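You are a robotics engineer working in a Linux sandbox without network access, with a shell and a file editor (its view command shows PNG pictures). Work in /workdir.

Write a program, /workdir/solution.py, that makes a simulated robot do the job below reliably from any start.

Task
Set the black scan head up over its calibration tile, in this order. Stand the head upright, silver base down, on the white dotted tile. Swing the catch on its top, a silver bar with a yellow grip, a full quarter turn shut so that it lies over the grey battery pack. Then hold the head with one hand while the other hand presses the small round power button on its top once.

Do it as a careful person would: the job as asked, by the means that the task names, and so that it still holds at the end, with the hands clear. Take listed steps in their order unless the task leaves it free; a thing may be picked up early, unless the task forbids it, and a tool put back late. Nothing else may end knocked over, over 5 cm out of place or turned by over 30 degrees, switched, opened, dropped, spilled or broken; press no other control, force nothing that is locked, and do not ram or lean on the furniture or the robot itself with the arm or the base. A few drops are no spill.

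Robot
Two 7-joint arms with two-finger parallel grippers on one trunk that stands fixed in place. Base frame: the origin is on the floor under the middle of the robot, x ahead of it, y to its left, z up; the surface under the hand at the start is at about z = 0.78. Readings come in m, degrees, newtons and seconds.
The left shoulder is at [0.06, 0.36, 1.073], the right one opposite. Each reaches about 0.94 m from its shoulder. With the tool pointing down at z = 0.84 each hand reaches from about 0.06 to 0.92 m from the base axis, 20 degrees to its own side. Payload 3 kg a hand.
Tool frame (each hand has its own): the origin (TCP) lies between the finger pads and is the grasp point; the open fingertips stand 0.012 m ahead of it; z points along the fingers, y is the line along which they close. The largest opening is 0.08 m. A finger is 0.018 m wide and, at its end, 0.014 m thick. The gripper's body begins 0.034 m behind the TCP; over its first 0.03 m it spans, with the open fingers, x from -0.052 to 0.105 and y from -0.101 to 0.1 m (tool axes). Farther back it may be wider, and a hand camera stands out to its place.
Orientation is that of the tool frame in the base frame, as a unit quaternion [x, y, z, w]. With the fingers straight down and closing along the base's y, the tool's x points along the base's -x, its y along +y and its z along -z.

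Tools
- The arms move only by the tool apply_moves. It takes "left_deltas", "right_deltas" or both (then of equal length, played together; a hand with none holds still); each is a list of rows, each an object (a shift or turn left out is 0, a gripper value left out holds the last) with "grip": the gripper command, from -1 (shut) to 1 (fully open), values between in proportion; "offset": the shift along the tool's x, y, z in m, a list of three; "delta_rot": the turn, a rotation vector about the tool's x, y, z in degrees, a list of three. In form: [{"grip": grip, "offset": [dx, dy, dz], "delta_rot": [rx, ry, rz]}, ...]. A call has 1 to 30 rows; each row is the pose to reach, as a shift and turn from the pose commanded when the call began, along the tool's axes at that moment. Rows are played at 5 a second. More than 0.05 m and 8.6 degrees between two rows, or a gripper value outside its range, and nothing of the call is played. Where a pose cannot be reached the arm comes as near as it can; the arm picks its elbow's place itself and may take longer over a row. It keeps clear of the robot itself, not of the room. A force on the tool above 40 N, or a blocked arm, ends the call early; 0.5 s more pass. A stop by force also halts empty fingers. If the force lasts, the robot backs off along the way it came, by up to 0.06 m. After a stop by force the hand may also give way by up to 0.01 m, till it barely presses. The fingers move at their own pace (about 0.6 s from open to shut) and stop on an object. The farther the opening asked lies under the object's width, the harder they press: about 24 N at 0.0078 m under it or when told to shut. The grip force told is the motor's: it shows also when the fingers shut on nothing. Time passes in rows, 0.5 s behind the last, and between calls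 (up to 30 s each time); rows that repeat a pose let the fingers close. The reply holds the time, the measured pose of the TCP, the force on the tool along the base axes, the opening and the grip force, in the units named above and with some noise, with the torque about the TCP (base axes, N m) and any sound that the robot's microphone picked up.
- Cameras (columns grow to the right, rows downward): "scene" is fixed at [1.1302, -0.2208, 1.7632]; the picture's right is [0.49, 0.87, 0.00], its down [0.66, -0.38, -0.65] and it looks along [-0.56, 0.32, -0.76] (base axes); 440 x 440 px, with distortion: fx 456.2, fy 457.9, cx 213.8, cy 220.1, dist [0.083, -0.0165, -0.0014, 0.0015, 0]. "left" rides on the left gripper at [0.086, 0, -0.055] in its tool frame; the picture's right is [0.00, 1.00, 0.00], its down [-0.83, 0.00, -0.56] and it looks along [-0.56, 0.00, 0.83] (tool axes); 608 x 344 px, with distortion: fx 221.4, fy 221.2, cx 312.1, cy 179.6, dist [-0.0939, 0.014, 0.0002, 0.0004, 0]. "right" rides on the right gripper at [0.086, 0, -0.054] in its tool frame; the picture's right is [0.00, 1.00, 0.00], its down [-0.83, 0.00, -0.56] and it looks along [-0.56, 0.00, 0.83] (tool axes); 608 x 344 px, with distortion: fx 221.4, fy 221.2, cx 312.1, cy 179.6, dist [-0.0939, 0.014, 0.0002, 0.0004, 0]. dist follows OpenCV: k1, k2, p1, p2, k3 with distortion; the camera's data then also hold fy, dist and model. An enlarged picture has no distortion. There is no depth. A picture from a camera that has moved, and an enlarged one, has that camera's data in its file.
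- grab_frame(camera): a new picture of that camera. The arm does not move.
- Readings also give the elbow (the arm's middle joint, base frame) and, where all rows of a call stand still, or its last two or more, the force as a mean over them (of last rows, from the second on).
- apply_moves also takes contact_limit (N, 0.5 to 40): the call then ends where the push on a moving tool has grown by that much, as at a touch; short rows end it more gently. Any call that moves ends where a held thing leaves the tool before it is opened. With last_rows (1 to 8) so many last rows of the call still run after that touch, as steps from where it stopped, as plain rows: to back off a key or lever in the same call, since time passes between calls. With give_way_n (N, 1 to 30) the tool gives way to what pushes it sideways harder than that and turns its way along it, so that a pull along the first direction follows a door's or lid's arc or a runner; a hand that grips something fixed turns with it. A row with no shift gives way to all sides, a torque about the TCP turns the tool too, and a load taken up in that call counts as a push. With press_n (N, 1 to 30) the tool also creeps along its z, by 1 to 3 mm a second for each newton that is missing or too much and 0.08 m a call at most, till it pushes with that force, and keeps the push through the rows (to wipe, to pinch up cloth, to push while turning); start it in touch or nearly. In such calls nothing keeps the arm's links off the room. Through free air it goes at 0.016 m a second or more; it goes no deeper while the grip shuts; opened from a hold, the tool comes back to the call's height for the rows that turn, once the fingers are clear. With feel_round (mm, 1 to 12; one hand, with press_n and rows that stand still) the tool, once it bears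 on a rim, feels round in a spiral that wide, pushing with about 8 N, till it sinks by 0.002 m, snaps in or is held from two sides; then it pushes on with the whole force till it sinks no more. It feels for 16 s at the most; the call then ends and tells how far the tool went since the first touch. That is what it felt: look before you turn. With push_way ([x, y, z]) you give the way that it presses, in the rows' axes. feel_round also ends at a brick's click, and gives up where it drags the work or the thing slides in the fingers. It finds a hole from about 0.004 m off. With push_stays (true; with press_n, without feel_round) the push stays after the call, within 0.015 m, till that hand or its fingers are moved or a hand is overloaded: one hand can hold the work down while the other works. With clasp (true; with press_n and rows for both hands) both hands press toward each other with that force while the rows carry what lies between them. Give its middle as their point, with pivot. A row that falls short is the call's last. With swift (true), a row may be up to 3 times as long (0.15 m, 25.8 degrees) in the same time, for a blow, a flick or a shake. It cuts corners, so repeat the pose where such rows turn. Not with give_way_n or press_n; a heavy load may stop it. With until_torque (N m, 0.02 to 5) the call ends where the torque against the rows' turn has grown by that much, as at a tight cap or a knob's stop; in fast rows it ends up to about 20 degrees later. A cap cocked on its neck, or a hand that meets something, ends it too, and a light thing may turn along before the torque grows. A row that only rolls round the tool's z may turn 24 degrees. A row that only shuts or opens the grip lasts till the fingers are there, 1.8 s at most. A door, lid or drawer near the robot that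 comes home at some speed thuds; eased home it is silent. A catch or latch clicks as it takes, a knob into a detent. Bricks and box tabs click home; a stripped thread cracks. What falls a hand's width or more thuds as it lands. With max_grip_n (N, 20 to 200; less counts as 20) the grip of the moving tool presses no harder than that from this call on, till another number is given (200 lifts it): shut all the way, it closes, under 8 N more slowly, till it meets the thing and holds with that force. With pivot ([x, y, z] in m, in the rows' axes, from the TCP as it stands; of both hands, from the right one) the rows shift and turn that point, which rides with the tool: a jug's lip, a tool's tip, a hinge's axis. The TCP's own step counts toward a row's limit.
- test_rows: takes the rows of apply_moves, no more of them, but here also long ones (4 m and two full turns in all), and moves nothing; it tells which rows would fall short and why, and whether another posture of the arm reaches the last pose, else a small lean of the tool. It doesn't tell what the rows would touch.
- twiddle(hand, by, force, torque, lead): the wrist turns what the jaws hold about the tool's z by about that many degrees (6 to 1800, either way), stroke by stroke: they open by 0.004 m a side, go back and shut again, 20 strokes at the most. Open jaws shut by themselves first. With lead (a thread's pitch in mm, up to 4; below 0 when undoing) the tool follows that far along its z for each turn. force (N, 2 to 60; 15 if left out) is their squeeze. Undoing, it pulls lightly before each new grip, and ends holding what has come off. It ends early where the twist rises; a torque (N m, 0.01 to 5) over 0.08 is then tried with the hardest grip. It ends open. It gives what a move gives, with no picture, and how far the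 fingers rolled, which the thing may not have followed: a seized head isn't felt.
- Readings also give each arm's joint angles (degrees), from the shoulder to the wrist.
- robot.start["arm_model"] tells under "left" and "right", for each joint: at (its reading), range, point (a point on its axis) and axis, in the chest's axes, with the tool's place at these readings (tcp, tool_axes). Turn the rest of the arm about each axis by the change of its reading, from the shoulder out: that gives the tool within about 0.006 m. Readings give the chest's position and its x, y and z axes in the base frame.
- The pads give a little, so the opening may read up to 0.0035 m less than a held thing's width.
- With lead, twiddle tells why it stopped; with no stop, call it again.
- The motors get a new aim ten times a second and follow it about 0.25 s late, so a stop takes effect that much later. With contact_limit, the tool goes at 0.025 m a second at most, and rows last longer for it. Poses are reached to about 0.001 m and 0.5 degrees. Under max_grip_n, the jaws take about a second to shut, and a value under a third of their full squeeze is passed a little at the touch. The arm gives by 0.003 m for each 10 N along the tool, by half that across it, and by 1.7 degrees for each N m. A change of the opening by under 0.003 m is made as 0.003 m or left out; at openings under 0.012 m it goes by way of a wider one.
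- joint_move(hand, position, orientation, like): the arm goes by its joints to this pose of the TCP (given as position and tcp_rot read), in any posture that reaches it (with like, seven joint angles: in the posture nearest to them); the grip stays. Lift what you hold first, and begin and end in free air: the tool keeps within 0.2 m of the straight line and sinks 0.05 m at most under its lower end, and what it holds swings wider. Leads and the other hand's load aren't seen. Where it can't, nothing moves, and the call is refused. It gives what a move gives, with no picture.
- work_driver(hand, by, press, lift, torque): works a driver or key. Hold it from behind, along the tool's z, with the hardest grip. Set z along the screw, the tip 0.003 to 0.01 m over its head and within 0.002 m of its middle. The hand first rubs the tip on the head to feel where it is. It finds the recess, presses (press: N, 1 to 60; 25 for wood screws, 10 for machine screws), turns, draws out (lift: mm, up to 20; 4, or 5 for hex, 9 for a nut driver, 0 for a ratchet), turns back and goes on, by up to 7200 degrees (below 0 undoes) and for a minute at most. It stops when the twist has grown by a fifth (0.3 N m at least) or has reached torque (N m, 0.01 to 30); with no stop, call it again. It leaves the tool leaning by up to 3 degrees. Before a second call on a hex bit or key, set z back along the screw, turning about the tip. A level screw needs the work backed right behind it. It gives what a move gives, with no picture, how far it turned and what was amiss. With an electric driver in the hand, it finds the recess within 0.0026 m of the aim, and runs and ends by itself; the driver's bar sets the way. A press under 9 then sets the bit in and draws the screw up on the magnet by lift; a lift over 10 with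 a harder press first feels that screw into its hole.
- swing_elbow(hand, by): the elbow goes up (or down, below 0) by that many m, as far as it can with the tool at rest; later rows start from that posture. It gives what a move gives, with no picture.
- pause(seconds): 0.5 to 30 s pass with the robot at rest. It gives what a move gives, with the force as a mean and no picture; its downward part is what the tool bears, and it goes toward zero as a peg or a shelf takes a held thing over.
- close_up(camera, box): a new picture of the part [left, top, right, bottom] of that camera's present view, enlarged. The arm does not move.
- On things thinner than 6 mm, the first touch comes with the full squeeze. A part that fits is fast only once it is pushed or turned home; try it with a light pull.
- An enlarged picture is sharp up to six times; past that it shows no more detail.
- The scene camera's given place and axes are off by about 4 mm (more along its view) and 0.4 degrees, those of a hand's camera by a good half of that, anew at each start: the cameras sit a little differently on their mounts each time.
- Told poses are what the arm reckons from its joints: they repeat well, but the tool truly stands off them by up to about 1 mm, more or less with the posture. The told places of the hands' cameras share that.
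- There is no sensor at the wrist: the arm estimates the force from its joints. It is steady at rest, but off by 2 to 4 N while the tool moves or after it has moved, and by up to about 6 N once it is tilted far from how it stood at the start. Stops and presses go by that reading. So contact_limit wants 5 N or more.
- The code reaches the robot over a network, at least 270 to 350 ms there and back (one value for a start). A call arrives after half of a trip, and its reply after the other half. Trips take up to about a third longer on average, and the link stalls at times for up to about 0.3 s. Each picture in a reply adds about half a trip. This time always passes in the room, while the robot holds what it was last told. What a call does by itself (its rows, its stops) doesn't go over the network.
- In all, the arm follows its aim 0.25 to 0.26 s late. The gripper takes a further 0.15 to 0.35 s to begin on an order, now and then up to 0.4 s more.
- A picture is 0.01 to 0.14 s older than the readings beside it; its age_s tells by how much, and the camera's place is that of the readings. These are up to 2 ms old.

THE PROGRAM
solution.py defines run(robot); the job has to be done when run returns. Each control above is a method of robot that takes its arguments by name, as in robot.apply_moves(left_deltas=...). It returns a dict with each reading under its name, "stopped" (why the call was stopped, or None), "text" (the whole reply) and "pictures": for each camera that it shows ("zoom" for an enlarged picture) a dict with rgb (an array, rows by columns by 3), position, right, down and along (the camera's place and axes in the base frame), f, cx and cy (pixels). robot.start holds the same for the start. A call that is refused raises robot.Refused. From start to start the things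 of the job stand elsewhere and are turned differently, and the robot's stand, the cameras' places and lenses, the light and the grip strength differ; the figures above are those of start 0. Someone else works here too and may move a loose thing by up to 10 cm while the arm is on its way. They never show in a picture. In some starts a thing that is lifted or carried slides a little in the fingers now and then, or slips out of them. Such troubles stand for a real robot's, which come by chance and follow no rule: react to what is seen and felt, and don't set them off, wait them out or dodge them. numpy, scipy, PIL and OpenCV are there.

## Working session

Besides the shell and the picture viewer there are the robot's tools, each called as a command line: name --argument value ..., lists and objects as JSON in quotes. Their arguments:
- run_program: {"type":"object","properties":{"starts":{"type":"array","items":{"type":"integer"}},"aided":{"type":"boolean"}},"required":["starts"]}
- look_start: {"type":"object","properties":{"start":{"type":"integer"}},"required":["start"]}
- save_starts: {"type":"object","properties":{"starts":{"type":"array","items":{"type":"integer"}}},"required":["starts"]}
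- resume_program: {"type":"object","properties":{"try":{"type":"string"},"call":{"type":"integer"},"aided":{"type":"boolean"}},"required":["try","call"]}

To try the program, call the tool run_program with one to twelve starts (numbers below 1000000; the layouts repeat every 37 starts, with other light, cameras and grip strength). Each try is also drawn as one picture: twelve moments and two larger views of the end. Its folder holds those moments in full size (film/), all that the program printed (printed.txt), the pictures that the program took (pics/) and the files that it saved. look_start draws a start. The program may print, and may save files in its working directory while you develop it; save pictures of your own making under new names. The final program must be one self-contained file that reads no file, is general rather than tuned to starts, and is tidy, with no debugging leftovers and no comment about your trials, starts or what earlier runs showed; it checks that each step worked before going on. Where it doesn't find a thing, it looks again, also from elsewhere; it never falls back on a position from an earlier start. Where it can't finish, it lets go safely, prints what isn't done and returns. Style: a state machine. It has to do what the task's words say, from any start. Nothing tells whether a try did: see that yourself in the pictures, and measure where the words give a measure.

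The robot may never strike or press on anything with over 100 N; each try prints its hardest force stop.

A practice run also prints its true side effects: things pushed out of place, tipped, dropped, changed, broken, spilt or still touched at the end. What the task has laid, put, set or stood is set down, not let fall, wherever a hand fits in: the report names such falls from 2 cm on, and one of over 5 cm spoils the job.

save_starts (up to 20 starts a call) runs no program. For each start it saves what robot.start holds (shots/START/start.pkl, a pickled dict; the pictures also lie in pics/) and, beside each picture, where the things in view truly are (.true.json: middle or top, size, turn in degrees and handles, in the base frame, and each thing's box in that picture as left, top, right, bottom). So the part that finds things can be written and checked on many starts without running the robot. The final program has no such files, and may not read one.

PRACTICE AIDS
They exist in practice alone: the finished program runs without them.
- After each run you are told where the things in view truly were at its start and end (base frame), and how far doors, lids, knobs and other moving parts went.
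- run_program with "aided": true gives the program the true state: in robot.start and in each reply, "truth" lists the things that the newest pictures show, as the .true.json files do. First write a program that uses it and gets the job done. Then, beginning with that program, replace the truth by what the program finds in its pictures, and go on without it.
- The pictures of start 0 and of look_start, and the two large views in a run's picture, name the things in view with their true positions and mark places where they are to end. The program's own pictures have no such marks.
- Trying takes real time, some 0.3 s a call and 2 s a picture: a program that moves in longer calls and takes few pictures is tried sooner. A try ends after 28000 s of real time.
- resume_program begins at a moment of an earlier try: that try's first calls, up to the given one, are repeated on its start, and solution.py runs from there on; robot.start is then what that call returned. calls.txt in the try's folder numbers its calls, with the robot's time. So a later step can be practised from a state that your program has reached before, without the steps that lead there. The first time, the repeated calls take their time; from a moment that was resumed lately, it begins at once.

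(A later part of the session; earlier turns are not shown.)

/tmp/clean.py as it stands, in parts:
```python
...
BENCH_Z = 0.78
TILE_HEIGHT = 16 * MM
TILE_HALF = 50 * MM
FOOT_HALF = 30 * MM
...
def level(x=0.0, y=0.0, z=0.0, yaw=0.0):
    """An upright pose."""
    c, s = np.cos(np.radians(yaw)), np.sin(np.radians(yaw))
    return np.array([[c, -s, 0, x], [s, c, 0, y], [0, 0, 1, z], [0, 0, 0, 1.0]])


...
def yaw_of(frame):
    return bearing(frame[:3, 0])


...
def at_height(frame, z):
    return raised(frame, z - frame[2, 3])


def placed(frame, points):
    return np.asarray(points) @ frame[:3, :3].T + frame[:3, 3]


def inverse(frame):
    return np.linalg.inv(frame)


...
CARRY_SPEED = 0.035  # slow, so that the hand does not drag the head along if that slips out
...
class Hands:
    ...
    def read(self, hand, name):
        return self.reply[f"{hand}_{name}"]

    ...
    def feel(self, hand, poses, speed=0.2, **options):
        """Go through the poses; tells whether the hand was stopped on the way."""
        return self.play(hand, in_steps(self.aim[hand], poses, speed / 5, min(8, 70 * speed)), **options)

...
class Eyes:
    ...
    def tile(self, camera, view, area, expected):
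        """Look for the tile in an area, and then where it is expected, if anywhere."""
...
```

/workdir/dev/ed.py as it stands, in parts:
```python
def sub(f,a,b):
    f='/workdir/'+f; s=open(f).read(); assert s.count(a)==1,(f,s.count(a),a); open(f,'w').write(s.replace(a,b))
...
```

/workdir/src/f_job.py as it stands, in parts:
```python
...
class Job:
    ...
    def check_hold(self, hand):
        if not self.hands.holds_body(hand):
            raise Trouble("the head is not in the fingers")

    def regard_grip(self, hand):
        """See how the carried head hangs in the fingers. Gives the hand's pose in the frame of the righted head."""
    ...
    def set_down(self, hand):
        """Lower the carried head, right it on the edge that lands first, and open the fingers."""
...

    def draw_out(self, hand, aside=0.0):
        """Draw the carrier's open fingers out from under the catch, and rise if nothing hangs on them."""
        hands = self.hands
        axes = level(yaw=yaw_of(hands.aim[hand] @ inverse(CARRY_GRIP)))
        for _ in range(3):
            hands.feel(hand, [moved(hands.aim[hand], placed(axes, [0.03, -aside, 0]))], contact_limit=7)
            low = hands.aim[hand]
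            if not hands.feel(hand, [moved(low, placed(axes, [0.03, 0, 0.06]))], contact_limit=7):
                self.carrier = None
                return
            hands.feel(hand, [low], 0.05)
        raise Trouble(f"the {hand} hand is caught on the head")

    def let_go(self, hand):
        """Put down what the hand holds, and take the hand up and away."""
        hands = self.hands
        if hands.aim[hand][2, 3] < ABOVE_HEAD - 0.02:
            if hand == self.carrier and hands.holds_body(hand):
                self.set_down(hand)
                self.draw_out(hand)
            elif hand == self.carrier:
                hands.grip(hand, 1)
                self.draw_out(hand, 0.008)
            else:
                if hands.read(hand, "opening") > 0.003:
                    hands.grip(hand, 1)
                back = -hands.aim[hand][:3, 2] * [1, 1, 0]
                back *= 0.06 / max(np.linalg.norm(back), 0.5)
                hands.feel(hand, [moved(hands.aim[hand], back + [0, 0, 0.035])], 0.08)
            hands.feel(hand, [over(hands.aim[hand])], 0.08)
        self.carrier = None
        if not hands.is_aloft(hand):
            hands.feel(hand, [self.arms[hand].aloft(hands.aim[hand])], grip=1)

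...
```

```bash
cd /workdir; cat src/a_base.py src/e_hands.py src/e_z_eyes.py
```

```text
"""Stand the scan head on its tile, shut the pack catch, hold the head and press its power button.

Lengths are in metres and angles in degrees; poses are 4 x 4 matrices in the base frame.

The head's frame lies under the middle of its foot, x toward the button end and z up. The tile's
frame lies under its middle. The last step needs both hands at the tile, so a tile that only one
hand reaches is first drawn closer and at the end slid home again with the head standing on it.
"""
from dataclasses import dataclass, field
from functools import cached_property
from itertools import islice

import cv2
import numpy as np
from scipy import ndimage
from scipy.spatial.distance import cdist
from scipy.spatial.transform import Rotation

MM = 0.001
BENCH_Z = 0.78
TILE_HEIGHT = 16 * MM
TILE_HALF = 50 * MM
FOOT_HALF = 30 * MM
BODY_WIDTH = 72 * MM
PIVOT = np.array([4, 0, 0]) * MM
BUTTON = np.array([51, 19, 144]) * MM
HANDS = ("left", "right")
WORK_AREA = (np.array([0.65, 0.2, BENCH_Z]), 0.78)


class Trouble(Exception):
    """A step did not work; the job goes on from what can be seen."""


def other_than(hand):
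    return HANDS[1 - HANDS.index(hand)]


# ---------------------------------------------------------------- poses

def pose(position=(0, 0, 0), rotation=np.eye(3)):
    matrix = np.eye(4)
    matrix[:3, :3], matrix[:3, 3] = rotation, position
    return matrix


def level(x=0.0, y=0.0, z=0.0, yaw=0.0):
    """An upright pose."""
    c, s = np.cos(np.radians(yaw)), np.sin(np.radians(yaw))
    return np.array([[c, -s, 0, x], [s, c, 0, y], [0, 0, 1, z], [0, 0, 0, 1.0]])


def tool(position, heading, pitch, camera_up):
    """A tool pose whose fingers point along `heading`, `pitch` below the level, jaws side by side."""
    z = unit(heading) * np.cos(np.radians(pitch)) - [0, 0, np.sin(np.radians(pitch))]
    y = unit(heading + (-90 if camera_up else 90))
    return pose(position, np.column_stack([np.cross(y, z), y, z]))


def unit(heading):
    return np.array([np.cos(np.radians(heading)), np.sin(np.radians(heading)), 0.0])


def wrap(angle, period=360):
    return (angle + period / 2) % period - period / 2


def bearing(vector):
    return np.degrees(np.arctan2(vector[1], vector[0]))


def yaw_of(frame):
    return bearing(frame[:3, 0])


def tilt_of(frame):
    return np.degrees(np.arccos(np.clip(frame[2, 2], -1, 1)))


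def apart(a, b):
    """The distance between two poses over the bench."""
    return float(np.linalg.norm(a[:2, 3] - b[:2, 3]))


def gaps_to_line(points, start, end):
    """The distances of points on the bench from the line between two poses."""
    offsets, line = points - start[:2, 3], end[:2, 3] - start[:2, 3]
    return np.linalg.norm(offsets - np.clip(offsets @ line / max(line @ line, 1e-9), 0, 1)[..., None] * line, axis=-1)


def gap_to_line(frame, start, end):
    return float(gaps_to_line(frame[:2, 3], start, end))


def moved(frame, shift):
    return pose(frame[:3, 3] + shift, frame[:3, :3])


def raised(frame, height):
    return moved(frame, [0, 0, height])


def at_height(frame, z):
    return raised(frame, z - frame[2, 3])


def placed(frame, points):
    return np.asarray(points) @ frame[:3, :3].T + frame[:3, 3]


def inverse(frame):
    return np.linalg.inv(frame)


def righted(head):
    """The pose of a leaning head once it is turned upright about the lowest point of its foot."""
    edge, upright = FOOT_HALF * unit(bearing(-head[2, :3])), level(yaw=yaw_of(head))
    return moved(upright, placed(head, edge) - placed(upright, edge))


def glide(start, end, turn=None):
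    """Upright poses along the straight line from start to end, turning by `turn` on the way."""
    turn = wrap(yaw_of(end) - yaw_of(start)) if turn is None else turn
    count = int(max(apart(start, end) / 0.06, abs(turn) / 20)) + 2
    return [level(*(start[:3, 3] * (1 - s) + end[:3, 3] * s), yaw_of(start) + turn * s)
            for s in np.linspace(0, 1, count)]


def in_steps(start, poses, step, turn_step):
    """The way from start through poses, cut into steps that are no longer than given."""
    steps = []
    for end in poses:
        shift = end[:3, 3] - start[:3, 3]
        turn = Rotation.from_matrix(start[:3, :3].T @ end[:3, :3]).as_rotvec()
        count = max(1, int(np.ceil(max(np.linalg.norm(shift) / step,
                                       np.degrees(np.linalg.norm(turn)) / turn_step))))
        shares = np.arange(1, count + 1)[:, None] / count
        turns = Rotation.from_rotvec(turn * shares).as_matrix()
        steps += map(pose, start[:3, 3] + shift * shares, start[:3, :3] @ turns)
        start = end
    return steps


def grid(*axes):
    """All combinations of the given coordinates in mm, as points in m."""
    return np.stack(np.meshgrid(*axes, indexing="ij"), -1).reshape(-1, len(axes)) * MM


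# ---------------------------------------------------------------- moving the hands

class Hands:
    """Moves the hands, and keeps what they were last told and what they last read."""

    def __init__(self, robot):
        self.robot, self.reply = robot, robot.start
        self.aim = {hand: self.pose(hand) for hand in HANDS}
        self.clicks = 0

    def read(self, hand, name):
        return self.reply[f"{hand}_{name}"]

    def pose(self, hand):
        return pose(self.read(hand, "position"), Rotation.from_quat(self.read(hand, "tcp_rot")).as_matrix())

    def holds_body(self, hand):
        return abs(self.read(hand, "opening") - BODY_WIDTH) < 5 * MM and self.read(hand, "grip_force") > 8

    def is_aloft(self, hand):
        return self.pose(hand)[2, 3] > ALOFT_Z - 0.04

    def rows(self, hand, poses):
        """Rows for the poses, whose turns go on growing beyond a half turn."""
        rows, turn = [], np.zeros(3)
        for change in inverse(self.aim[hand]) @ np.array(poses):
            last, turn = turn, Rotation.from_matrix(change[:3, :3]).as_rotvec(degrees=True)
            if np.linalg.norm(turn - last) > 180:
                turn *= 1 - 360 / np.linalg.norm(turn)
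            rows.append({"offset": change[:3, 3].tolist(), "delta_rot": turn.tolist()})
        return rows

    def play(self, hand, steps, grip=None, **options):
        """Play poses as rows; tells whether a touch or the like stopped them."""
        for first in range(0, len(steps), 30):
            part = steps[first:first + 30]
            rows = [row if grip is None else {**row, "grip": grip} for row in self.rows(hand, part)]
            self.reply = self.robot.apply_moves(**{f"{hand}_deltas": rows}, **options)
            self.clicks += sum(line.startswith("heard") and "click" in line for line in self.reply["text"].splitlines())
            stopped = bool(self.reply["stopped"])
            astray = stopped or "press_n" in options or "out of reach" in self.reply["text"]
            self.aim[hand] = self.pose(hand) if astray else part[-1]
            if stopped:
                return True
        return False

    def feel(self, hand, poses, speed=0.2, **options):
        """Go through the poses; tells whether the hand was stopped on the way."""
        return self.play(hand, in_steps(self.aim[hand], poses, speed / 5, min(8, 70 * speed)), **options)

    def go(self, hand, poses, speed=0.2, **options):
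        """Go through the poses, which must succeed."""
        if self.feel(hand, poses, speed, **options):
            raise Trouble(f"the {hand} hand was stopped: {self.reply['stopped']}")
        if np.linalg.norm(self.pose(hand)[:3, 3] - poses[-1][:3, 3]) > 0.015:
            self.aim[hand] = self.pose(hand)
            raise Trouble(f"the {hand} hand fell short")

    def edge_up(self, hand, frame):
        """Go the last bit to a pose slowly, ready to stop at a touch."""
        if self.feel(hand, [frame], contact_limit=8) and np.linalg.norm(self.aim[hand][:3, 3] - frame[:3, 3]) > 4 * MM:
            raise Trouble(f"the {hand} hand met something on its way")

    def test(self, hand, poses):
        verdict = self.robot.test_rows(**{f"{hand}_deltas": self.rows(hand, poses[:30])})["text"]
        if "every row is in reach" not in verdict:
            raise Trouble(f"the {hand} arm cannot go that way: {verdict}")

    def grip(self, hand, value, **options):
        self.play(hand, [self.aim[hand]] * 2, value, **options)
        return self.read(hand, "opening")

    def swing(self, hand, frame, posture):
        """Go by the joints, which is safe only high above the bench."""
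        if not self.is_aloft(hand):
            raise Trouble(f"the {hand} hand is too low to swing")
        try:
            self.reply = self.robot.joint_move(hand=hand, position=frame[:3, 3].tolist(), like=posture.tolist(),
                                               orientation=Rotation.from_matrix(frame[:3, :3]).as_quat().tolist())
        except self.robot.Refused as refusal:
            raise Trouble(f"the {hand} arm cannot swing there: {refusal}")
        self.aim[hand] = self.pose(hand)
        if self.reply["stopped"]:
            raise Trouble(f"the {hand} arm was stopped: {self.reply['stopped']}")

# ---------------------------------------------------------------- looking

@dataclass
class Sighting:
    """A thing's pose and how far off the camera was; for the head, also its catch and its display."""
    pose: np.ndarray
    distance: float
    angle: float = None
    lit: bool = None


class Eyes:
    """Finds the head and the tile in the cameras' pictures."""

    def __init__(self, robot, hands):
        self.robot = robot
        self.errors = {hand: mount_error(View(robot.start["pictures"][hand]), hands.pose(hand)) for hand in HANDS}

    def view(self, camera, reply=None):
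        """A new picture, or the one in a reply."""
        picture = (reply or self.robot.grab_frame(camera=camera))["pictures"][camera]
        return View(picture, self.errors.get(camera, np.zeros(3)) @ View(picture).axes)

    def closer(self, camera, view, point, radius):
        """A view that is fine enough round the point, or None if that is out of sight."""
        box = view.box(point, radius)
        if box is None:
            return None
        if view.grain(point) < 1.1 * MM:
            return view
        return View(self.robot.close_up(camera=camera, box=box)["pictures"]["zoom"], view.shift)

    def head(self, camera, view, area, expected, angle, heights=(BENCH_Z, BENCH_Z + TILE_HEIGHT)):
        """Look for the head where it is expected, if anywhere, and then in an area (centre, radius)."""
        guesses = [guess for score, guess in guess_heads(view, *area, np.mean(heights))[:3] if score > 0.45]
        for guess in guesses if expected is None else [expected, *guesses]:
            close = self.closer(camera, view, placed(guess, [0, 0, 0.15]), 0.11)
            for _ in range(2 if close else 0):
                guess, share = standing_head(close, guess, angle, heights)
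                seen = catch_angle(close, guess, angle) if share > 0.3 else None
                if seen is None:
                    break
                if share > 0.85:
                    return Sighting(guess, close.distance(guess), seen, display_lit(close, guess, seen))
                angle = seen
        return None

    def tile(self, camera, view, area, expected):
        """Look for the tile in an area, and then where it is expected, if anywhere."""
        guesses = [guess for score, guess in guess_tiles(view, *area, False)[:2] if score > 0.5]
        if expected is not None and all(apart(expected, guess) > 0.02 for guess in guesses):
            guesses.append(expected)
        for guess in guesses:
            close = self.closer(camera, view, placed(guess, [0, 0, TILE_HEIGHT]), 0.1)
            fine = close and guess_tiles(close, guess[:3, 3], 0.025, True)
            if fine:
                tile, share = fit_tile(close, fine[0][1])
                if share > 0.7:
                    return Sighting(tile, close.distance(tile))
        return None
```

```bash
cd /workdir; cat src/d_plan.py
```

```text
# ---------------------------------------------------------------- ways of doing each step

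CARRY_GRIP = tool(np.array([10, 0, 129.5]) * MM, 180, 60, True)
HIGHEST_GRIP = 142 * MM
CARRY_Z = BENCH_Z + 28 * MM
CARRY_SPEED = 0.035  # slow, so that the hand does not drag the head along if that slips out
BODY_SQUEEZE = 0.45  # holds the body with full force, but is too wide to seize the pack
ABOVE_HEAD = BENCH_Z + 0.235
HOLD_GRIPS = [tool(np.array([-65, 0, 124]) * MM, 0, pitch, True) for pitch in (20, 35, 50)]
HOLD_LOOK = tool(np.array([-110, 0, 225]) * MM, 0, 45, True)
CATCH_GRIPS = [tool(np.array([-6, 0, 195]) * MM, heading, pitch, True)
               for heading in (0, 180) for pitch in (105, 90, 75, 60, 45)]
CATCH_OVERSHOOT = 2.5
NEARLY_SHUT = 12
PUSHER = tool(np.array([-63, 0, 18]) * MM, 0, 57, False)
PUSH_RADIUS = 0.15
FLATTEST_DRAG = 46  # flatter fingers touch with their smooth sides instead of their pads
LEEWAY, TURN_LEEWAY = 0.036, 15
CAREFUL, FAIR, BOLD = 1.0, 0.6, 0.25


def backed(frame, distance):
    return frame @ pose((0, 0, -distance))


def over(frame):
    """The pose lifted so far that the hand is above a head, wherever that stands."""
    return raised(frame, max(ABOVE_HEAD - frame[2, 3], 0))


def tip_at(point, heading, pitch, camera_up):
    """The tool pose with the lower edge of the fingertips on a point."""
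    return tool(point, heading, pitch, camera_up) @ pose(np.array([9 if camera_up else -9, 0, -12]) * MM)


# The fingers lie flat and press with their smooth sides; under their rubber pads the button may switch twice.
PRESS_SLANTS = ((40, True), (40, False), (30, True), (30, False), (20, True))
PRESS_POSES = [press for press in (tip_at(BUTTON, heading, *slant) for heading in range(90, 271, 30)
                                   for slant in PRESS_SLANTS) if gap_to_head(hand_balls(press), np.eye(4)) > 12 * MM]


def easiest(ways):
    return min((way for way in ways if way), key=lambda way: way.cost, default=None)


def carry_poses(start, goal, turn):
    """Look, grip, lift and carry, set down, draw back, look."""
    carried = [frame @ CARRY_GRIP for frame in glide(at_height(start, CARRY_Z), at_height(goal, CARRY_Z), turn)]
    return [backed(start @ CARRY_GRIP, 0.12), start @ CARRY_GRIP, *carried, goal @ CARRY_GRIP,
            goal @ moved(CARRY_GRIP, [0.06, 0, 0.035]), backed(goal @ CARRY_GRIP, 0.12)]


def slide_poses(start, goal, grip):
    """Look, come near, grip the pack end, slide the head over the bench, draw back, look."""
    return [*hold_poses(start, grip), *[frame @ grip for frame in glide(start, goal)[1:-1]],
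            *hold_poses(goal, grip)[::-1]]


def catch_poses(head, angle, grip):
    """Look, straddle the yellow grip, turn it shut, draw back."""
    turning = [catch_frame(head, part) @ grip for part in np.linspace(angle, -CATCH_OVERSHOOT, 9)]
    return [raised(backed(turning[0], 0.06), 0.04), *turning, raised(backed(turning[-1], 0.06), 0.04)]


def hold_poses(head, grip):
    """Look, come near, grip the pack end."""
    return [head @ HOLD_LOOK, head @ backed(grip, 0.05), head @ grip]


def press_poses(head, press):
    """Wait, hover, press the button."""
    return [over(head @ backed(press, 0.06)), raised(head @ press, 0.015), raised(head @ press, -0.008)]


def drag_poses(tile, goal, touch):
    """Look, touch the tile, drag it, look."""
    dragged = [frame @ touch for frame in glide(tile, goal)]
    return [over(backed(dragged[0], 0.06)), *dragged, over(backed(dragged[-1], 0.06))]


def curve(turn):
    """Where a pushed tile gets to on the tightest curve that it follows."""
    radius = PUSH_RADIUS * np.sign(turn)
    return level(y=radius, yaw=turn) @ level(y=-radius)


def push_poses(side, length, turn):
    """Look, come down behind a side of the tile, push it straight on and round a curve, draw back, look."""
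    behind, track = moved(PUSHER, [-0.03, 0, 0]), [side @ level(length) @ curve(part * turn) for part in (0, 0.5, 1)]
    look = moved(behind, [-0.04, 0, 0])
    return [over(side @ look), raised(side @ behind, 0.03), side @ behind, side @ PUSHER,
            *[frame @ PUSHER for frame in track], raised(track[-1] @ behind, 0.01), over(track[-1] @ look)]


@dataclass
class Plan:
    """Where the tile and the head are to stand, where the tile is to end, and the way of the next step."""
    tile: np.ndarray
    head: np.ndarray
    home: np.ndarray
    care: float
    cost: float
    way: Way


class Planner:
    """Finds ways for the steps, and a stand for the head at which all of them can be done."""

    def __init__(self, arms, bench):
        self.arms, self.bench = arms, bench
        self.failures = []

    def way(self, hand, poses, heads, care, **choice):
        """A way through the poses that begins and ends aloft, unless its like has failed twice."""
        arm = self.arms[hand]
        poses = [arm.aloft(poses[0]), *poses, arm.aloft(poses[-1])]
        if sum(old.hand == hand and all(abs(old.poses[k] - poses[k]).max() < 0.04 for k in (2, -3))
               for old in self.failures) >= 2:
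            return None
        way = arm.way(poses, heads, care)
        if way:
            way.choice = choice
        return way

    def park(self, hand, target, other):
        """A way to a pose from which the hand watches the target, clear of the other hand's way."""
        arm, options = self.arms[hand], []
        for reach, outward, rise in ((0.36, 0, 0.22), (0.3, 5, 0.36), (0.3, 40, 0.36)):
            position = arm.shoulder + reach * unit(outward * np.sign(arm.shoulder[1])) + [0, 0, rise]
            line = target[:3, 3] - position
            pitch = min(34 + np.degrees(np.arctan2(-line[2], np.hypot(*line[:2]))), 90)
            way = arm.way([tool(position, bearing(line), pitch, False)], [], BOLD)
            if way:
                options.append((min(gap_between(way.balls[0], np.vstack(other.balls)), 0.08), way))
        return best_of(options) if options else None

    def carriers(self, head, care):
        """The hands that can take the head up from a pose, or set it down there."""
        return {hand for hand, arm in self.arms.items()
                if arm.reaches([backed(head @ CARRY_GRIP, 0.12), head @ CARRY_GRIP], care)}

    def can_hold(self, head, care):
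        """A quick test of whether one hand reaches the pack end and the other the button."""
        return any(self.arms[presser].spare(head @ PRESS_POSES).max() > 0
                   and any(self.arms[holder].reaches(hold_poses(head, grip), care) for grip in HOLD_GRIPS)
                   for holder, presser in (HANDS, HANDS[::-1]))

    def carry(self, start, goal, care):
        if not self.bench.is_free(start, goal, 0.03 + 0.04 * care):
            return None
        turn = wrap(yaw_of(goal) - yaw_of(start))
        turns = [turn] if abs(turn) < 100 else [turn, turn - 360 * np.sign(turn)]
        return easiest(self.way(hand, carry_poses(start, goal, turn), glide(start, goal, turn), care,
                                step="carry", goal=goal, turn=turn) for hand in HANDS for turn in turns)

    def slide(self, start, goal, care):
        return easiest(self.way(hand, slide_poses(start, goal, grip), glide(start, goal), care,
                                step="slide", goal=goal, grip=grip) for hand in HANDS for grip in HOLD_GRIPS)

    def catch(self, head, angle, care):
        return easiest(self.way(hand, catch_poses(head, angle, grip), [head], care, grip=grip)
                       for hand in HANDS for grip in CATCH_GRIPS)

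    def press(self, head, care):
        """The cost and the ways of the hand that holds and of the hand that presses, or None."""
        pairs = []
        for holder, presser in (HANDS, HANDS[::-1]):
            holds = [self.way(holder, hold_poses(head, grip), [head], care, grip=grip) for grip in HOLD_GRIPS]
            holds = [hold for hold in holds if hold]
            for press in PRESS_POSES if holds else []:
                way = self.way(presser, press_poses(head, press), [head], care, press=press)
                for hold in holds if way else []:
                    gap = gap_between(hold.balls_at(-2), np.vstack(way.balls))
                    if gap > 0.02 + 0.01 * care:
                        pairs.append((hold.cost + way.cost + 2 * np.exp(-gap / 0.03), hold, way))
        return min(pairs, key=lambda pair: pair[0], default=None)

    def drags(self, tile, goal, care):
        """All ways to drag the tile to a goal, the easiest first; the farthest is first tugged by its corner."""
        nearer, ways = moved(tile, 0.06 * unit(bearing(goal[:3, 3] - tile[:3, 3]))), []
        for hand, arm in self.arms.items():
            ahead = bearing(tile[:3, 3] - arm.shoulder) - yaw_of(tile)
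            corner = -0.054 * unit(ahead // 90 * 90 + 45)
            for heading in ahead + np.array([0, -35, 35]):
                for cost, point, pitch, spread, end in ((0.0, 0, 60, 0.3, goal),
                                                        (0.5, -0.025 * unit(heading), FLATTEST_DRAG, 0.3, goal),
                                                        (2.0, corner, FLATTEST_DRAG, -1, nearer)):
                    touch = tip_at(point + np.array([0, 0, TILE_HEIGHT]), heading, pitch, True)
                    way = self.way(hand, drag_poses(tile, end, touch), [], care,
                                   step="drag", goal=end, touch=touch, spread=spread)
                    if way:
                        way.cost += cost
                        ways.append(way)
        return sorted(ways, key=lambda way: way.cost)

    def push(self, tile, home, head, care):
        """A way to push the tile home by a side along which the head lies, or None.

        The tile only runs square to that side; if it lies turned too far, a last curve turns it back.
        """
        twist = wrap(yaw_of(home) - yaw_of(tile))
        turn = twist - np.clip(twist, -TURN_LEEWAY, TURN_LEEWAY)

        def way_home(side):
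            return placed(inverse(side), home[:3, 3]) - curve(turn)[:3, 3]

        side = tile @ level(yaw=90 * round(bearing(placed(inverse(tile), home[:3, 3])) / 90))
        if abs(wrap(yaw_of(head) - yaw_of(side) - 90, 180)) > 12 - 8 * care:
            return None
        side = side @ level(yaw=np.clip(bearing(way_home(side)), -4, 4))
        ahead, aside, _ = way_home(side)
        if not self.bench.is_free(side, side @ level(-0.095), 0.04 + 0.012 * care):
            return None
        for short in (0, 0.012, 0.024):
            if np.hypot(short, aside) < LEEWAY - 0.01 * care and ahead > short:
                poses, goal = push_poses(side, ahead - short, turn), side @ level(ahead - short) @ curve(turn)
                way = easiest(self.way(hand, poses, [], care, side=side, goal=goal) for hand in HANDS)
                if way:
                    way.cost += 30 * short
                    return way
        return None

    def shut_and_push(self, tile, home, head, angle, care):
        """The cost of shutting the catch at a stand and of pushing the tile home, or None."""
        ways = [self.push(tile, home, head, care)] if apart(tile, home) > LEEWAY else []
        if all(ways) and angle > 0:
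            ways.append(self.catch(head, angle, care))
        return sum(way.cost for way in ways) if all(ways) else None

    def will_do(self, tile, home, head, angle):
        """Whether the rest of the job can be done where the head now stands."""
        return self.shut_and_push(tile, home, head, angle, BOLD) is not None and bool(self.press(head, BOLD))

    def is_sure(self, tile, home, head, angle, care):
        """Whether a stand will still do if the head is set down a little askew, or turns along with its catch."""
        return all(self.will_do(tile, home, head @ level(yaw=stray), angle)
                   for stray in (-CATCH_OVERSHOOT - 4 * care, 3 * care))

    def spots(self, tile, home):
        """Lists of places for the tile, from where it lies to ever farther from home, with their costs."""
        yield 0.0, [tile]
        inward = bearing(sum(arm.shoulder for arm in self.arms.values()) / 2 - home[:3, 3])
        yield 1.0, [moved(home, 0.028 * unit(inward + aside)) for aside in (-50, -25, 0, 25, 50)]
        for cost, turns in ((2.0, (0, -10, 10, -20, 20)), (4.0, (-32, 32, -44, 44))):
            for length in np.arange(0.06, 0.75, 0.03):
                yield cost + 3 * length, [
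                    home @ level(yaw=quarter + turn) @ level(length, yaw=-quarter)
                    for turn in turns for quarter in range(0, 360, 90)
                    if abs(wrap(yaw_of(home) + quarter + turn - inward)) < 70]

    def keep_to(self, plan, head, tile, home, angle):
        """The plan's next step from how things now stand, or None if that has become too hard."""
        spot = tile if apart(tile, plan.tile) < 0.012 else plan.tile
        goal, care = spot @ inverse(plan.tile) @ plan.head, max(0.6 * plan.care, BOLD)
        ways = Search(self, head, tile, care).direct(head, spot, goal)
        if ways and self.is_sure(spot, home, goal, angle, care / 2):
            return Plan(spot, goal, home, plan.care, plan.cost, ways[0])
        return None

    def aside(self, head, tile):
        """A plan that only carries the head well away from where it stands, or None."""
        for care in (CAREFUL, FAIR, BOLD):
            for effort, stop in Search(self, head, tile, care).stops if self.carriers(head, care) else []:
                way = apart(head, stop) > 0.22 and self.carriers(stop, care) and self.carry(head, stop, care)
                if way:
                    return Plan(tile, stop, tile, care, effort, way)
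        return None

    def choose(self, head, tile, homes, angle):
        """The plan with the least moving about and the least strain, or None. The tile may end at any home."""
        for care in (CAREFUL, FAIR, BOLD):
            search = Search(self, head, tile, care)
            for home in homes:
                plan = search.best_plan(home, angle)
                if plan:
                    return plan
        return None


class Search:
    """The search for ways to bring the head and the tile from where they are to a stand."""

    def __init__(self, planner, head, tile, care):
        self.planner, self.head, self.tile, self.care = planner, head, tile, care
        self.known = {}

    def once(self, method, *poses):
        """What a method of the planner gives for these poses, worked out only the first time."""
        key = (method.__name__, np.array(poses).tobytes())
            self.known[key] = method(*poses, self.care)

    def direct(self, head, spot, goal):
        """The ways that drag the tile to its spot, if need be, and carry the head onto it; or None."""
        ways = []
        if spot is not self.tile:
            if gap_to_line(head, self.tile, spot) < 0.135 + 0.015 * self.care:
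                return None
            ways.append(next((way for way in self.once(self.planner.drags, self.tile, spot)
                              if gap_to_head(np.vstack(way.balls), head) > 0.02 + 0.015 * self.care), None))
        if all(ways):
            ways.append(self.planner.carry(head, goal, self.care))
        return ways if all(ways) else None

    @cached_property
    def stops(self):
        """Free poses at which the head may be put by, the handiest first."""
        head, shifts = self.head, grid(*[np.arange(-300, 301, 60)] * 2)
        places = [level(*(head[:2, 3] + shift), BENCH_Z, yaw_of(head)) for shift in shifts]
        stops = [(apart(head, place) + abs(turn) / 700, place @ level(yaw=turn)) for place in places
                 if self.planner.bench.is_bare(head, place, 0.08) for turn in range(-150, 151, 30)]
        return sorted(stops, key=lambda stop: stop[0])

    def by_stop(self, spot, goal):
        """The like, with the head first carried or slid to a stop, to be gripped anew there."""
        planner, head, tile = self.planner, self.head, self.tile
        placers = self.once(planner.carriers, goal)
        found = []
        for effort, stop in self.stops:
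            if (gap_to_line(stop, tile, spot) < 0.15 or abs(wrap(yaw_of(goal) - yaw_of(stop))) > 120
                    or not placers & self.once(planner.carriers, stop)):
                continue
            first = self.once(planner.carriers, head) and self.once(planner.carry, head, stop)
            if (not first and head[2, 3] < BENCH_Z + 0.005
                    and gap_to_line(tile, head, stop) > min(0.13, apart(head, tile) - 0.005)):
                first = self.once(planner.slide, head, stop)
            rest = first and self.direct(stop, spot, goal)
            if rest:
                found.append((1.0 + effort + first.cost + sum(way.cost for way in rest), first))
            if len(found) == 6:
                break
        return min(found, key=lambda route: route[0], default=None)

    def plans(self, spots, home, angle):
        """Plans for the given places of the tile, from the most promising on."""
        planner, trials = self.planner, []
        for spot in spots:
            if spot is not self.tile and not planner.bench.is_bare(self.tile, spot, 0.06):
                continue
            for turn in range(0, 360, 15 if apart(spot, home) < LEEWAY else 90):
                goal = spot @ level(z=TILE_HEIGHT, yaw=turn + CATCH_OVERSHOOT)
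                if self.once(planner.carriers, goal) and planner.can_hold(goal, self.care):
                    cost = planner.shut_and_push(spot, home, goal, angle, self.care)
                    if cost is not None:
                        ways = self.direct(self.head, spot, goal)
                        route = ways and (sum(way.cost for way in ways), ways[0])
                        trials.append((cost + abs(wrap(yaw_of(spot) - yaw_of(home))) / 50, route, spot, goal))
        for cost, route, spot, goal in sorted(trials, key=lambda trial: trial[0] + (trial[1] or [2])[0]):
            pair = planner.press(goal, self.care)
            sure = pair and planner.is_sure(spot, home, goal, angle, self.care)
            route = sure and (route or self.by_stop(spot, goal))
            if route:
                yield Plan(spot, goal, home, self.care, cost + pair[0] + route[0], route[1])

    def best_plan(self, home, angle):
        """The cheapest plan from the nearest places for the tile that allow one, or None."""
        plans, rounds = [], 0
        for cost, spots in self.planner.spots(self.tile, home):
            if plans and (rounds == 2 or cost + 1 > min(plan.cost for plan in plans)):
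                break
            rounds += bool(plans)
            for plan in islice(self.plans(spots, home, angle), 2):
                plan.cost += cost
                plans.append(plan)
        return min(plans, key=lambda plan: plan.cost, default=None)
```

```bash
cd /workdir; cat dev/fault.py dev/faults.sh dev/log.py dev/ed.py; cat src/c_arm.py
```

```text
# ---- fault injection (dev only)
FAULTS={}
_run=run
_Job=Job
class Job(_Job):
    def __init__(s,robot):
        _Job.__init__(s,robot); s.fired=False
        x=int(round(robot.T['black scan head']['centre'][0]*1000)); y=int(round(robot.T['black scan head']['centre'][1]*1000))
        s.fault=FAULTS.get((x,y),('none',)); print('FAULT',s.fault)
        play=s.hands.play
        def play2(hand,steps,grip=None,**k):
            if s.fault[0]=='drop' and not s.fired and s.carrier:
                for i,p in enumerate(steps):
                    if abs((inverse(s.tile)@p@inverse(s.grip))[:2,3]).max()<s.fault[1]+.008:
                        s.fired=True; D=inverse(p@inverse(s.grip))@s.tile; print('drop; tile bearing in head frame',round(bearing(D[:3,3])))
                        if i>3 and play(hand,steps[:i-3]): return True
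                        part=(steps+steps[-1:]*4)[max(i-3,0):i+4]; rows=s.hands.rows(hand,part)
                        for r,g in zip(rows[-4:],(1,1,BODY_SQUEEZE,BODY_SQUEEZE)): r['grip']=g
                        s.hands.reply=s.robot.apply_moves(**{hand+'_deltas':rows}); s.hands.aim[hand]=s.hands.pose(hand)
                        s.hands.grip(hand,BODY_SQUEEZE); s.robot.grab_frame(camera=hand); s.robot.grab_frame(camera='scene'); h=s.robot.T['black scan head']
                        print('after',s.hands.read(hand,'opening'),s.hands.read(hand,'grip_force'),'tilt',h['tilt'],(placed(inverse(s.tile),h['centre'])*1e3).round())
                        raise Trouble('injected drop')
            return play(hand,steps,grip,**k)
        s.hands.play=play2
    def survey(s):
        r=_Job.survey(s); f=s.fault
        if not s.fired and f[0]=='head': s.fired=True; s.head=moved(s.head,[f[1],f[2],0])@level(yaw=f[3])
        if not s.fired and f[0]=='tile': s.fired=True; s.tile=s.home=moved(s.tile,[f[1],f[2],0])@level(yaw=f[3])
        return r
    def review(s,way):
        r=_Job.review(s,way); f=s.fault
        if not s.fired and s.on_tile() and (f[0]=='placed' or f[0]=='shut' and s.latched):
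            s.fired=True; D=moved(s.tile,[f[1],f[2],0])@level(yaw=f[3])@inverse(s.tile); s.head=D@s.head; s.tile=D@s.tile; s.home=D@s.home
        return r
# usage: sh dev/faults.sh "{start: fault,...}"
cd /workdir; sh dev/build.sh log; cat dev/fault.py >> solution.py
python3 - "$1" >> solution.py <<'P'
import sys,json
for st,f in eval(sys.argv[1]).items():
    T={t['name']:t for c in ('scene','left','right') for t in json.load(open(f'/workdir/shots/{st%37}/pics/000_{c}.true.json'))['things']}
    c=T['black scan head']['centre']; print('FAULTS[(%d,%d)]=%r'%(round(c[0]*1000),round(c[1]*1000),f))
P
tail -n 12 solution.py | grep FAULTS


# ---- dev logging (aided runs only)
import pickle, time
class _Spy:
    def __init__(s,robot): s.r=robot; s.T={}; s.start=robot.start; s.Refused=robot.Refused; s.n=0; s.pics=[]; s.calls=0; s.eat(robot.start)
    def eat(s,r):
        for t in r.get('truth',[]): s.T[t['name']]=t
        if r.get('pictures') and r is not s.start:
            s.n+=1; pickle.dump(r,open('p%03d.pkl'%s.calls,'wb'))
        return r
    def __getattr__(s,n):
        def f(**k):
            s.calls+=1; r=s.eat(getattr(s.r,n)(**k)); s.watch(n,k,r); return r
        return f
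    def watch(s,n,k,r):
        if 'left_joint angles' not in r or n=='test_rows': return
        J=s.J; s.raw.write('%d %s %s stopped=%s\n'%(s.calls,n,{a:(len(b) if a.endswith('deltas') else b) for a,b in k.items() if a not in('position','orientation','push_way','like')},r['stopped']))
        for h in HANDS:
            if h+'_deltas' in k or k.get('hand')==h:
                s.raw.write('    %s\n'%[(a,r[h+'_'+a]) for a in ('position','ft_force','opening','grip_force','joint angles')]+''.join('    '+l+'\n' for l in r['text'].splitlines() if l.startswith('heard'))); s.raw.flush()
                arm=J.arms[h]; T=np.eye(4); F=[]
                for j in range(7):
                    R=Rotation.from_rotvec(arm.axes[j]*np.radians(r[h+'_joint angles'][j]-arm.at[j])).as_matrix(); T=T@pose(arm.points[j]-R@arm.points[j],R); F.append(T)
                e=placed(F[3],arm.elbow); B=np.c_[e+FOREARM_BALLS[:,:2]@[placed(F[4],arm.wrist)-e,F[4][:3,:3]@arm.axes[5]],FOREARM_BALLS[:,2]]
                if J.head is not None and not J.carrier and J.head_known and gap_to_head(B,J.head)<0.03: s.L('  NEAR forearm',h,'%.3f'%gap_to_head(B,J.head))
                if (B[:,2]-B[:,3]).min()<.85: s.L('  LOW forearm',h,'%.3f'%(B[:,2]-B[:,3]).min())
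    def H(s):
        h=s.T['black scan head']; return level(*h['centre'][:2],h['foot_top_z'][0],h['yaw'])@level(-.0025)
    def U(s):
        t=s.T['calibration tile']; return level(*t['centre'][:2],.78,t['yaw'])
def _e(A,B):
    D=inverse(B)@A; return '%.0f,%.0f,%.0f %.1f'%(*(D[:3,3]*1e3),yaw_of(D))
def run(robot):
    S=_Spy(robot); aided='truth' in robot.start; log=open('log.txt','w'); t0=time.time()
    def L(*a): print(S.calls,*a,file=log,flush=True)
    J=Job(S); S.J=J; S.L=L; S.raw=open('raw.txt','w'); eh,et=J.eyes.head,J.eyes.tile
    def head(c,*a):
        r=eh(c,*a); L('  head',c,r and ('d%.2f'%r.distance,_e(r.pose,S.H()) if aided else r.pose[:3,3].round(3),'tilt %.0f'%tilt_of(r.pose),r.angle,r.lit),aided and (S.T['black scan head']['tilt'],S.T['pack catch lever']['now'])); return r
    def tile(c,*a):
        r=et(c,*a); L('  tile',c,r and ('d%.2f'%r.distance,_e(r.pose,S.U()) if aided else r.pose[:3,3].round(3))); return r
    J.eyes.head,J.eyes.tile=head,tile
    rg=J.regard_grip
    def regard(h):
        g=J.grip; r=rg(h); H=J.hands.pose(h)@inverse(J.grip); L('  held',J.grip is not g,(J.grip[:3,3]*1e3).round(1),'tilt %.1f'%tilt_of(H),aided and (_e(H@pose((0,0,.088))@pose((0,0,0),H[:3,:3].T@level(yaw=yaw_of(H))[:3,:3])@pose((0,0,-.088)),S.H()),S.T['black scan head']['tilt']),J.hands.read(h,'grip_force')); return r
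    J.regard_grip=regard
    def wrapstate(n):
        f=getattr(J,n)
        def g():
            if n!='decide': L(n,(J.plan.way.hand,J.plan.care) if J.plan and n[:4] in('carr','slid','drag') else '','t=%.0f real %.0f'%(J.hands.reply['clock'],time.time()-t0))
            try: return f()
            except Trouble as e: L('  TROUBLE',e); raise
        g.__name__=n; setattr(J,n,g)
    for n in 'survey decide carry_head slide_head drag_tile shut_catch press_button push_tile recover'.split(): wrapstate(n)
    J.run()
    if aided: L('END head-tile',_e(S.H(),S.U()),'tile-home',_e(S.U(),J.home),'real %.0f'%(time.time()-t0))
def sub(f,a,b):
    f='/workdir/'+f; s=open(f).read(); assert s.count(a)==1,(f,s.count(a),a); open(f,'w').write(s.replace(a,b))
def between(f,a,b,new):
    f='/workdir/'+f; s=open(f).read(); i=s.index(a); j=s.index(b,i) if b else len(s); open(f,'w').write(s[:i]+new+s[j:])

# ---------------------------------------------------------------- the arms

# Balls round the gripper and the wrist, as x, y, z and radius in the tool's frame.
HAND_BALLS = np.array([[0, y, -56, 24] for y in range(-80, 81, 20)] + [[0, y, -80, 30] for y in (-70, -35, 35, 70)]
                      + [[-41, 0, -60, 16], [-41, 0, -78, 16], [92, 0, -71, 23], [55, 0, -88, 15],
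                         [0, 0, -125, 48], [0, 0, -170, 52], [0, 0, -220, 57]]) * MM
# Balls round the forearm: the share of the way from elbow to wrist, the shift along the wrist's hinge, the radius.
FOREARM_BALLS = np.array([[0.4, 0, 0.065], [0.7, -0.06, 0.055], [1, 0, 0.06], [1, -0.07, 0.06]])
EASY_POSTURE = np.array([0, 0, 0, 100, 0, 90, 0])
ALOFT_Z = BENCH_Z + 0.38


def crossing(axis):
    """The matrix that gives axis x vector for rows of vectors."""
    x, y, z = axis
    return np.array([[0, z, -y], [-z, 0, x], [y, -x, 0]])


def dots(a, b):
    return np.einsum("...i,...i", a, b)


def spin(axis, angle, vectors):
    """Vectors turned about one axis by angles in radians."""
    along = vectors @ np.outer(axis, axis)
    return along + (vectors - along) * np.cos(angle)[:, None] + vectors @ crossing(axis) * np.sin(angle)[:, None]


def angle_about(axis, a, b):
    return np.arctan2(dots(a @ crossing(axis), b), dots(a, b) - (a @ axis) * (b @ axis))


def two_turns(outer, inner, a, b):
    """Both pairs of angles about two crossed axes that turn a into b; NaN where there are none."""
    a, b = (np.vstack([vectors, vectors]) for vectors in np.broadcast_arrays(a, b))
    u, v = b @ outer, a @ inner
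    with np.errstate(invalid="ignore"):
        w = np.repeat([1, -1], len(a) // 2) * np.sqrt(dots(a, a) - u * u - v * v)
    between = np.column_stack([u, v, w]) @ [outer, inner, inner @ crossing(outer)]
    return angle_about(outer, between, b), angle_about(inner, a, between)


def hand_balls(frame):
    return np.column_stack([placed(frame, HAND_BALLS[:, :3]), HAND_BALLS[:, 3]])


def gap_to_head(balls, head, boxes=HEAD_HULL):
    """The least distance of each set of balls from the head."""
    centres = placed(inverse(head), balls[..., :3])[..., None, :]
    outside = np.maximum(np.maximum(boxes[:, 0] - centres, centres - boxes[:, 1]), 0)
    return (np.linalg.norm(outside, axis=-1).min(-1) - balls[..., 3]).min(-1)


def gap_between(first, second):
    return (np.linalg.norm(first[:, None, :3] - second[:, :3], axis=-1) - first[:, None, 3] - second[:, 3]).min()


@dataclass
class Way:
    """A way through tool poses that an arm can follow; `posture` is how it begins."""
    hand: str
    poses: list
    cost: float
    posture: np.ndarray
    steps: list
    balls: list
    choice: dict = field(default_factory=dict)

    def balls_at(self, index):
        """The balls round the arm at one of the poses."""
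        return self.balls[np.argmin([abs(step - self.poses[index]).max() for step in self.steps])]


class Arm:
    """The kinematics of one arm."""

    def __init__(self, hand, start):
        model = start["arm_model"][hand]
        chest = pose(start["chest position"], np.transpose(start["chest axes"]))
        self.hand = hand
        self.at, self.range = np.array(model["at"]), np.array(model["range"])
        self.points = placed(chest, model["point"])
        self.axes = np.array(model["axis"]) @ chest[:3, :3].T
        self.to_rest = inverse(chest @ pose(model["tcp"], np.transpose(model["tool_axes"])))
        self.shoulder, self.elbow, self.wrist = self.points[[0, 3, 4]]
        self.upper, self.lower = (np.linalg.norm(end - self.elbow) for end in (self.shoulder, self.wrist))
        self.straight = angle_about(self.axes[3], self.wrist - self.elbow, self.elbow - self.shoulder)
        wrist = placed(self.to_rest, self.wrist)
        self.wrist_back, self.wrist_aside = -wrist[2], np.hypot(*wrist[:2])

    def spare(self, poses):
        """How much reach the arm has to spare at each pose."""
        poses = np.asarray(poses)
        along = poses[..., :3, 2]
        line = poses[..., :3, 3] - self.wrist_back * along - self.shoulder
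        ahead = dots(line, along)
        return self.upper + self.lower - np.hypot(ahead, np.sqrt(dots(line, line) - ahead ** 2) - self.wrist_aside)

    def aloft(self, frame):
        """A pose above the given one, from which the arm is free to swing."""
        out = (frame[:3, 3] - self.shoulder) * [1, 1, 0]
        inward = np.clip(np.linalg.norm(out) - 0.62, 0, 0.1)
        return moved(frame, [0, 0, max(ALOFT_Z - frame[2, 3], 0.02)] - inward * unit(bearing(out)))

    def rest(self):
        """The way to a pose high up on the arm's own side."""
        outward = 20 * np.sign(self.shoulder[1])
        return self.way([tool(self.shoulder + 0.32 * unit(outward) + [0, 0, 0.3], outward, 90, False)], [], 0)

    def postures(self, poses, margin):
        """All postures that reach the poses within the joints' ranges, with the last joint in small steps.

        Gives for each the number of its pose, its joint angles, its elbow and the balls round its forearm.
        """
        axes, middle, half = self.axes, self.range.mean(1), np.ptp(self.range, axis=1) / 2
        motion = np.asarray(poses) @ self.to_rest
        steps = np.radians(np.arange(margin - half[6], half[6] - margin, 3) + middle[6] - self.at[6])
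        number, turns = np.repeat(np.arange(len(poses)), len(steps)), np.tile(steps, len(poses))[:, None]

        def readings():
            joints = slice(7 - turns.shape[1], 7)
            return wrap(self.at[joints] + np.degrees(turns) - middle[joints]) + middle[joints]

        def in_range():
            joints = slice(7 - turns.shape[1], 7)
            return (abs(readings() - middle[joints]) <= half[joints] - margin + 1e-6).all(1)

        def from_hand(vector, joints):
            """Where a vector fixed to an earlier link points, given the turns of the joints after it."""
            for joint in joints:
                vector = spin(axes[joint], -turns[:, joint - 7], vector)
            return np.einsum("nij,nj->ni", motion[number, :3, :3], vector)

        up, down = self.shoulder - self.elbow, self.wrist - self.elbow
        shoulder = np.einsum("nji,nj->ni", motion[:, :3, :3], self.shoulder - motion[:, :3, 3])
        line = spin(axes[6], turns[:, 0], shoulder[number] - self.points[6]) + self.points[6] - self.wrist
        cosine = (dots(line, line) - self.upper ** 2 - self.lower ** 2) / (2 * self.upper * self.lower)
        number, turns, line, cosine = (values[abs(cosine) < 1] for values in (number, turns, line, cosine))
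        fourth = self.straight + np.arccos(cosine)
        wrist_turns = two_turns(axes[4], axes[5], line, spin(axes[3], -fourth, up) - down)
        number, turns = np.tile(number, 2), np.column_stack([np.tile(fourth, 2), *wrist_turns, np.tile(turns[:, 0], 2)])
        keep = in_range()
        number, turns = number[keep], turns[keep]

        along, across = from_hand(axes[2], range(3, 7)), from_hand(axes[3], range(3, 7))
        first, second = two_turns(axes[0], axes[1], axes[2], along)
        third = angle_about(axes[2], axes[3], spin(axes[1], -second, spin(axes[0], -first, np.tile(across, (2, 1)))))
        number, turns = np.tile(number, 2), np.column_stack([first, second, third, np.tile(turns, (2, 1))])
        keep = in_range()
        number, turns = number[keep], turns[keep]
        elbows = self.shoulder - from_hand(up, range(3, 7))
        lines = np.stack([from_hand(down, range(4, 7)), from_hand(axes[5], [6])], 1)
        centres = elbows[:, None] + FOREARM_BALLS[:, :2] @ lines
        return number, readings(), elbows, np.dstack([centres, np.tile(FOREARM_BALLS[:, 2], (len(centres), 1))])

    def reaches(self, poses, care):
        """Whether some posture reaches each of the poses. `care` scales the margins to be kept."""
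        return self.spare(poses).min() > 0.012 * care and len(set(self.postures(poses, 8 * care)[0])) == len(poses)

    def way(self, poses, heads, care):
        """The way through the poses from the best first posture, or None.

        From there on the robot moves its joints as little as it can. `heads` are the poses that
        the head takes meanwhile.
        """
        if not self.reaches(poses, care):
            return None
        steps = [poses[0]] + in_steps(poses[0], poses[1:], 0.08, 20)
        number, joints, elbows, forearms = self.postures(steps, 8 * care)
        margins = np.minimum(joints - self.range[:, 0], self.range[:, 1] - joints)
        bend = joints[:, 3] - self.at[3] - np.degrees(self.straight)
        strain = (np.exp(-margins / 15).sum(1) + 2 * np.exp(-bend / 20)
                  + 4 * np.maximum(self.shoulder[2] + 0.1 - elbows[:, 2], 0)
                  + 0.1 * (((joints - EASY_POSTURE) / 90)[:, :5] ** 2).sum(1))
        lowest = (forearms[..., 2] - forearms[..., 3]).min(1) - BENCH_Z
        tracks, costs = [np.flatnonzero(number == 0)], 0.0
        for k, step in enumerate(steps):
            here = np.flatnonzero(number == k)
            if not len(here):
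                return None
            jumps = cdist(joints[tracks[-1]], joints[here])
            now, jump = here[jumps.argmin(1)], jumps.min(1)
            clear = lowest[now] > 0.045 + 0.025 * care
            if heads and lowest[now].min() < 0.23:
                clear &= gap_to_head(forearms[now], min(heads, key=lambda head: apart(head, step))) > 0.01 + 0.01 * care
            costs = costs + np.where(clear & (jump < 55), strain[now] + (jump / 60) ** 2, np.inf)
            tracks.append(now)
            if not np.isfinite(costs.min()):
                return None
        picks = [track[costs.argmin()] for track in tracks[1:]]
        balls = [np.vstack([hand_balls(step), forearms[pick]]) for step, pick in zip(steps, picks)]
        return Way(self.hand, poses, costs.min() / len(steps), joints[picks[0]], steps, balls)
```

```bash
cd /workdir; cp -r src /tmp/src_054; python3 - <<'E'
exec(open('dev/ed.py').read())
sub('src/f_job.py','''    def draw_out(self, hand, aside=0.0):''','''    def leave_rim(self, hand):
        """Carry the head on to the tile's middle if it hangs over the rim, where it could not stand."""
        hanging = self.regard_grip(hand)
        head = self.hands.aim[hand] @ inverse(hanging)
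        if TILE_HALF - FOOT_HALF < abs(placed(inverse(self.tile), head[:3, 3])[:2]).max() < TILE_HALF + FOOT_HALF:
            height = max(head[2, 3], BENCH_Z + TILE_HEIGHT + 0.006)
            self.head = level(*self.tile[:2, 3], BENCH_Z + TILE_HEIGHT, yaw_of(head))
            self.hands.feel(hand, [at_height(frame, height) @ hanging for frame in (head, self.head)], CARRY_SPEED)
            self.check_hold(hand)

    def draw_out(self, hand, aside=0.0):''')
sub('src/f_job.py','''                self.set_down(hand)
                self.draw_out(hand)
            elif''','''                self.leave_rim(hand)
                self.set_down(hand)
                self.draw_out(hand)
            elif''')
E
sh dev/faults.sh "{1:('drop',.052),7:('drop',.056),8:('drop',.06),9:('drop',.066),10:('drop',.054),11:('drop',.06),19:('drop',.072),35:('drop',.058)}"
```

```text
1768 solution.py
FAULTS[(595,-52)]=('drop', 0.052)
FAULTS[(470,-96)]=('drop', 0.056)
FAULTS[(641,103)]=('drop', 0.06)
FAULTS[(506,-21)]=('drop', 0.066)
FAULTS[(604,-8)]=('drop', 0.054)
FAULTS[(691,-137)]=('drop', 0.06)
FAULTS[(525,-25)]=('drop', 0.072)
FAULTS[(464,-69)]=('drop', 0.058)
```

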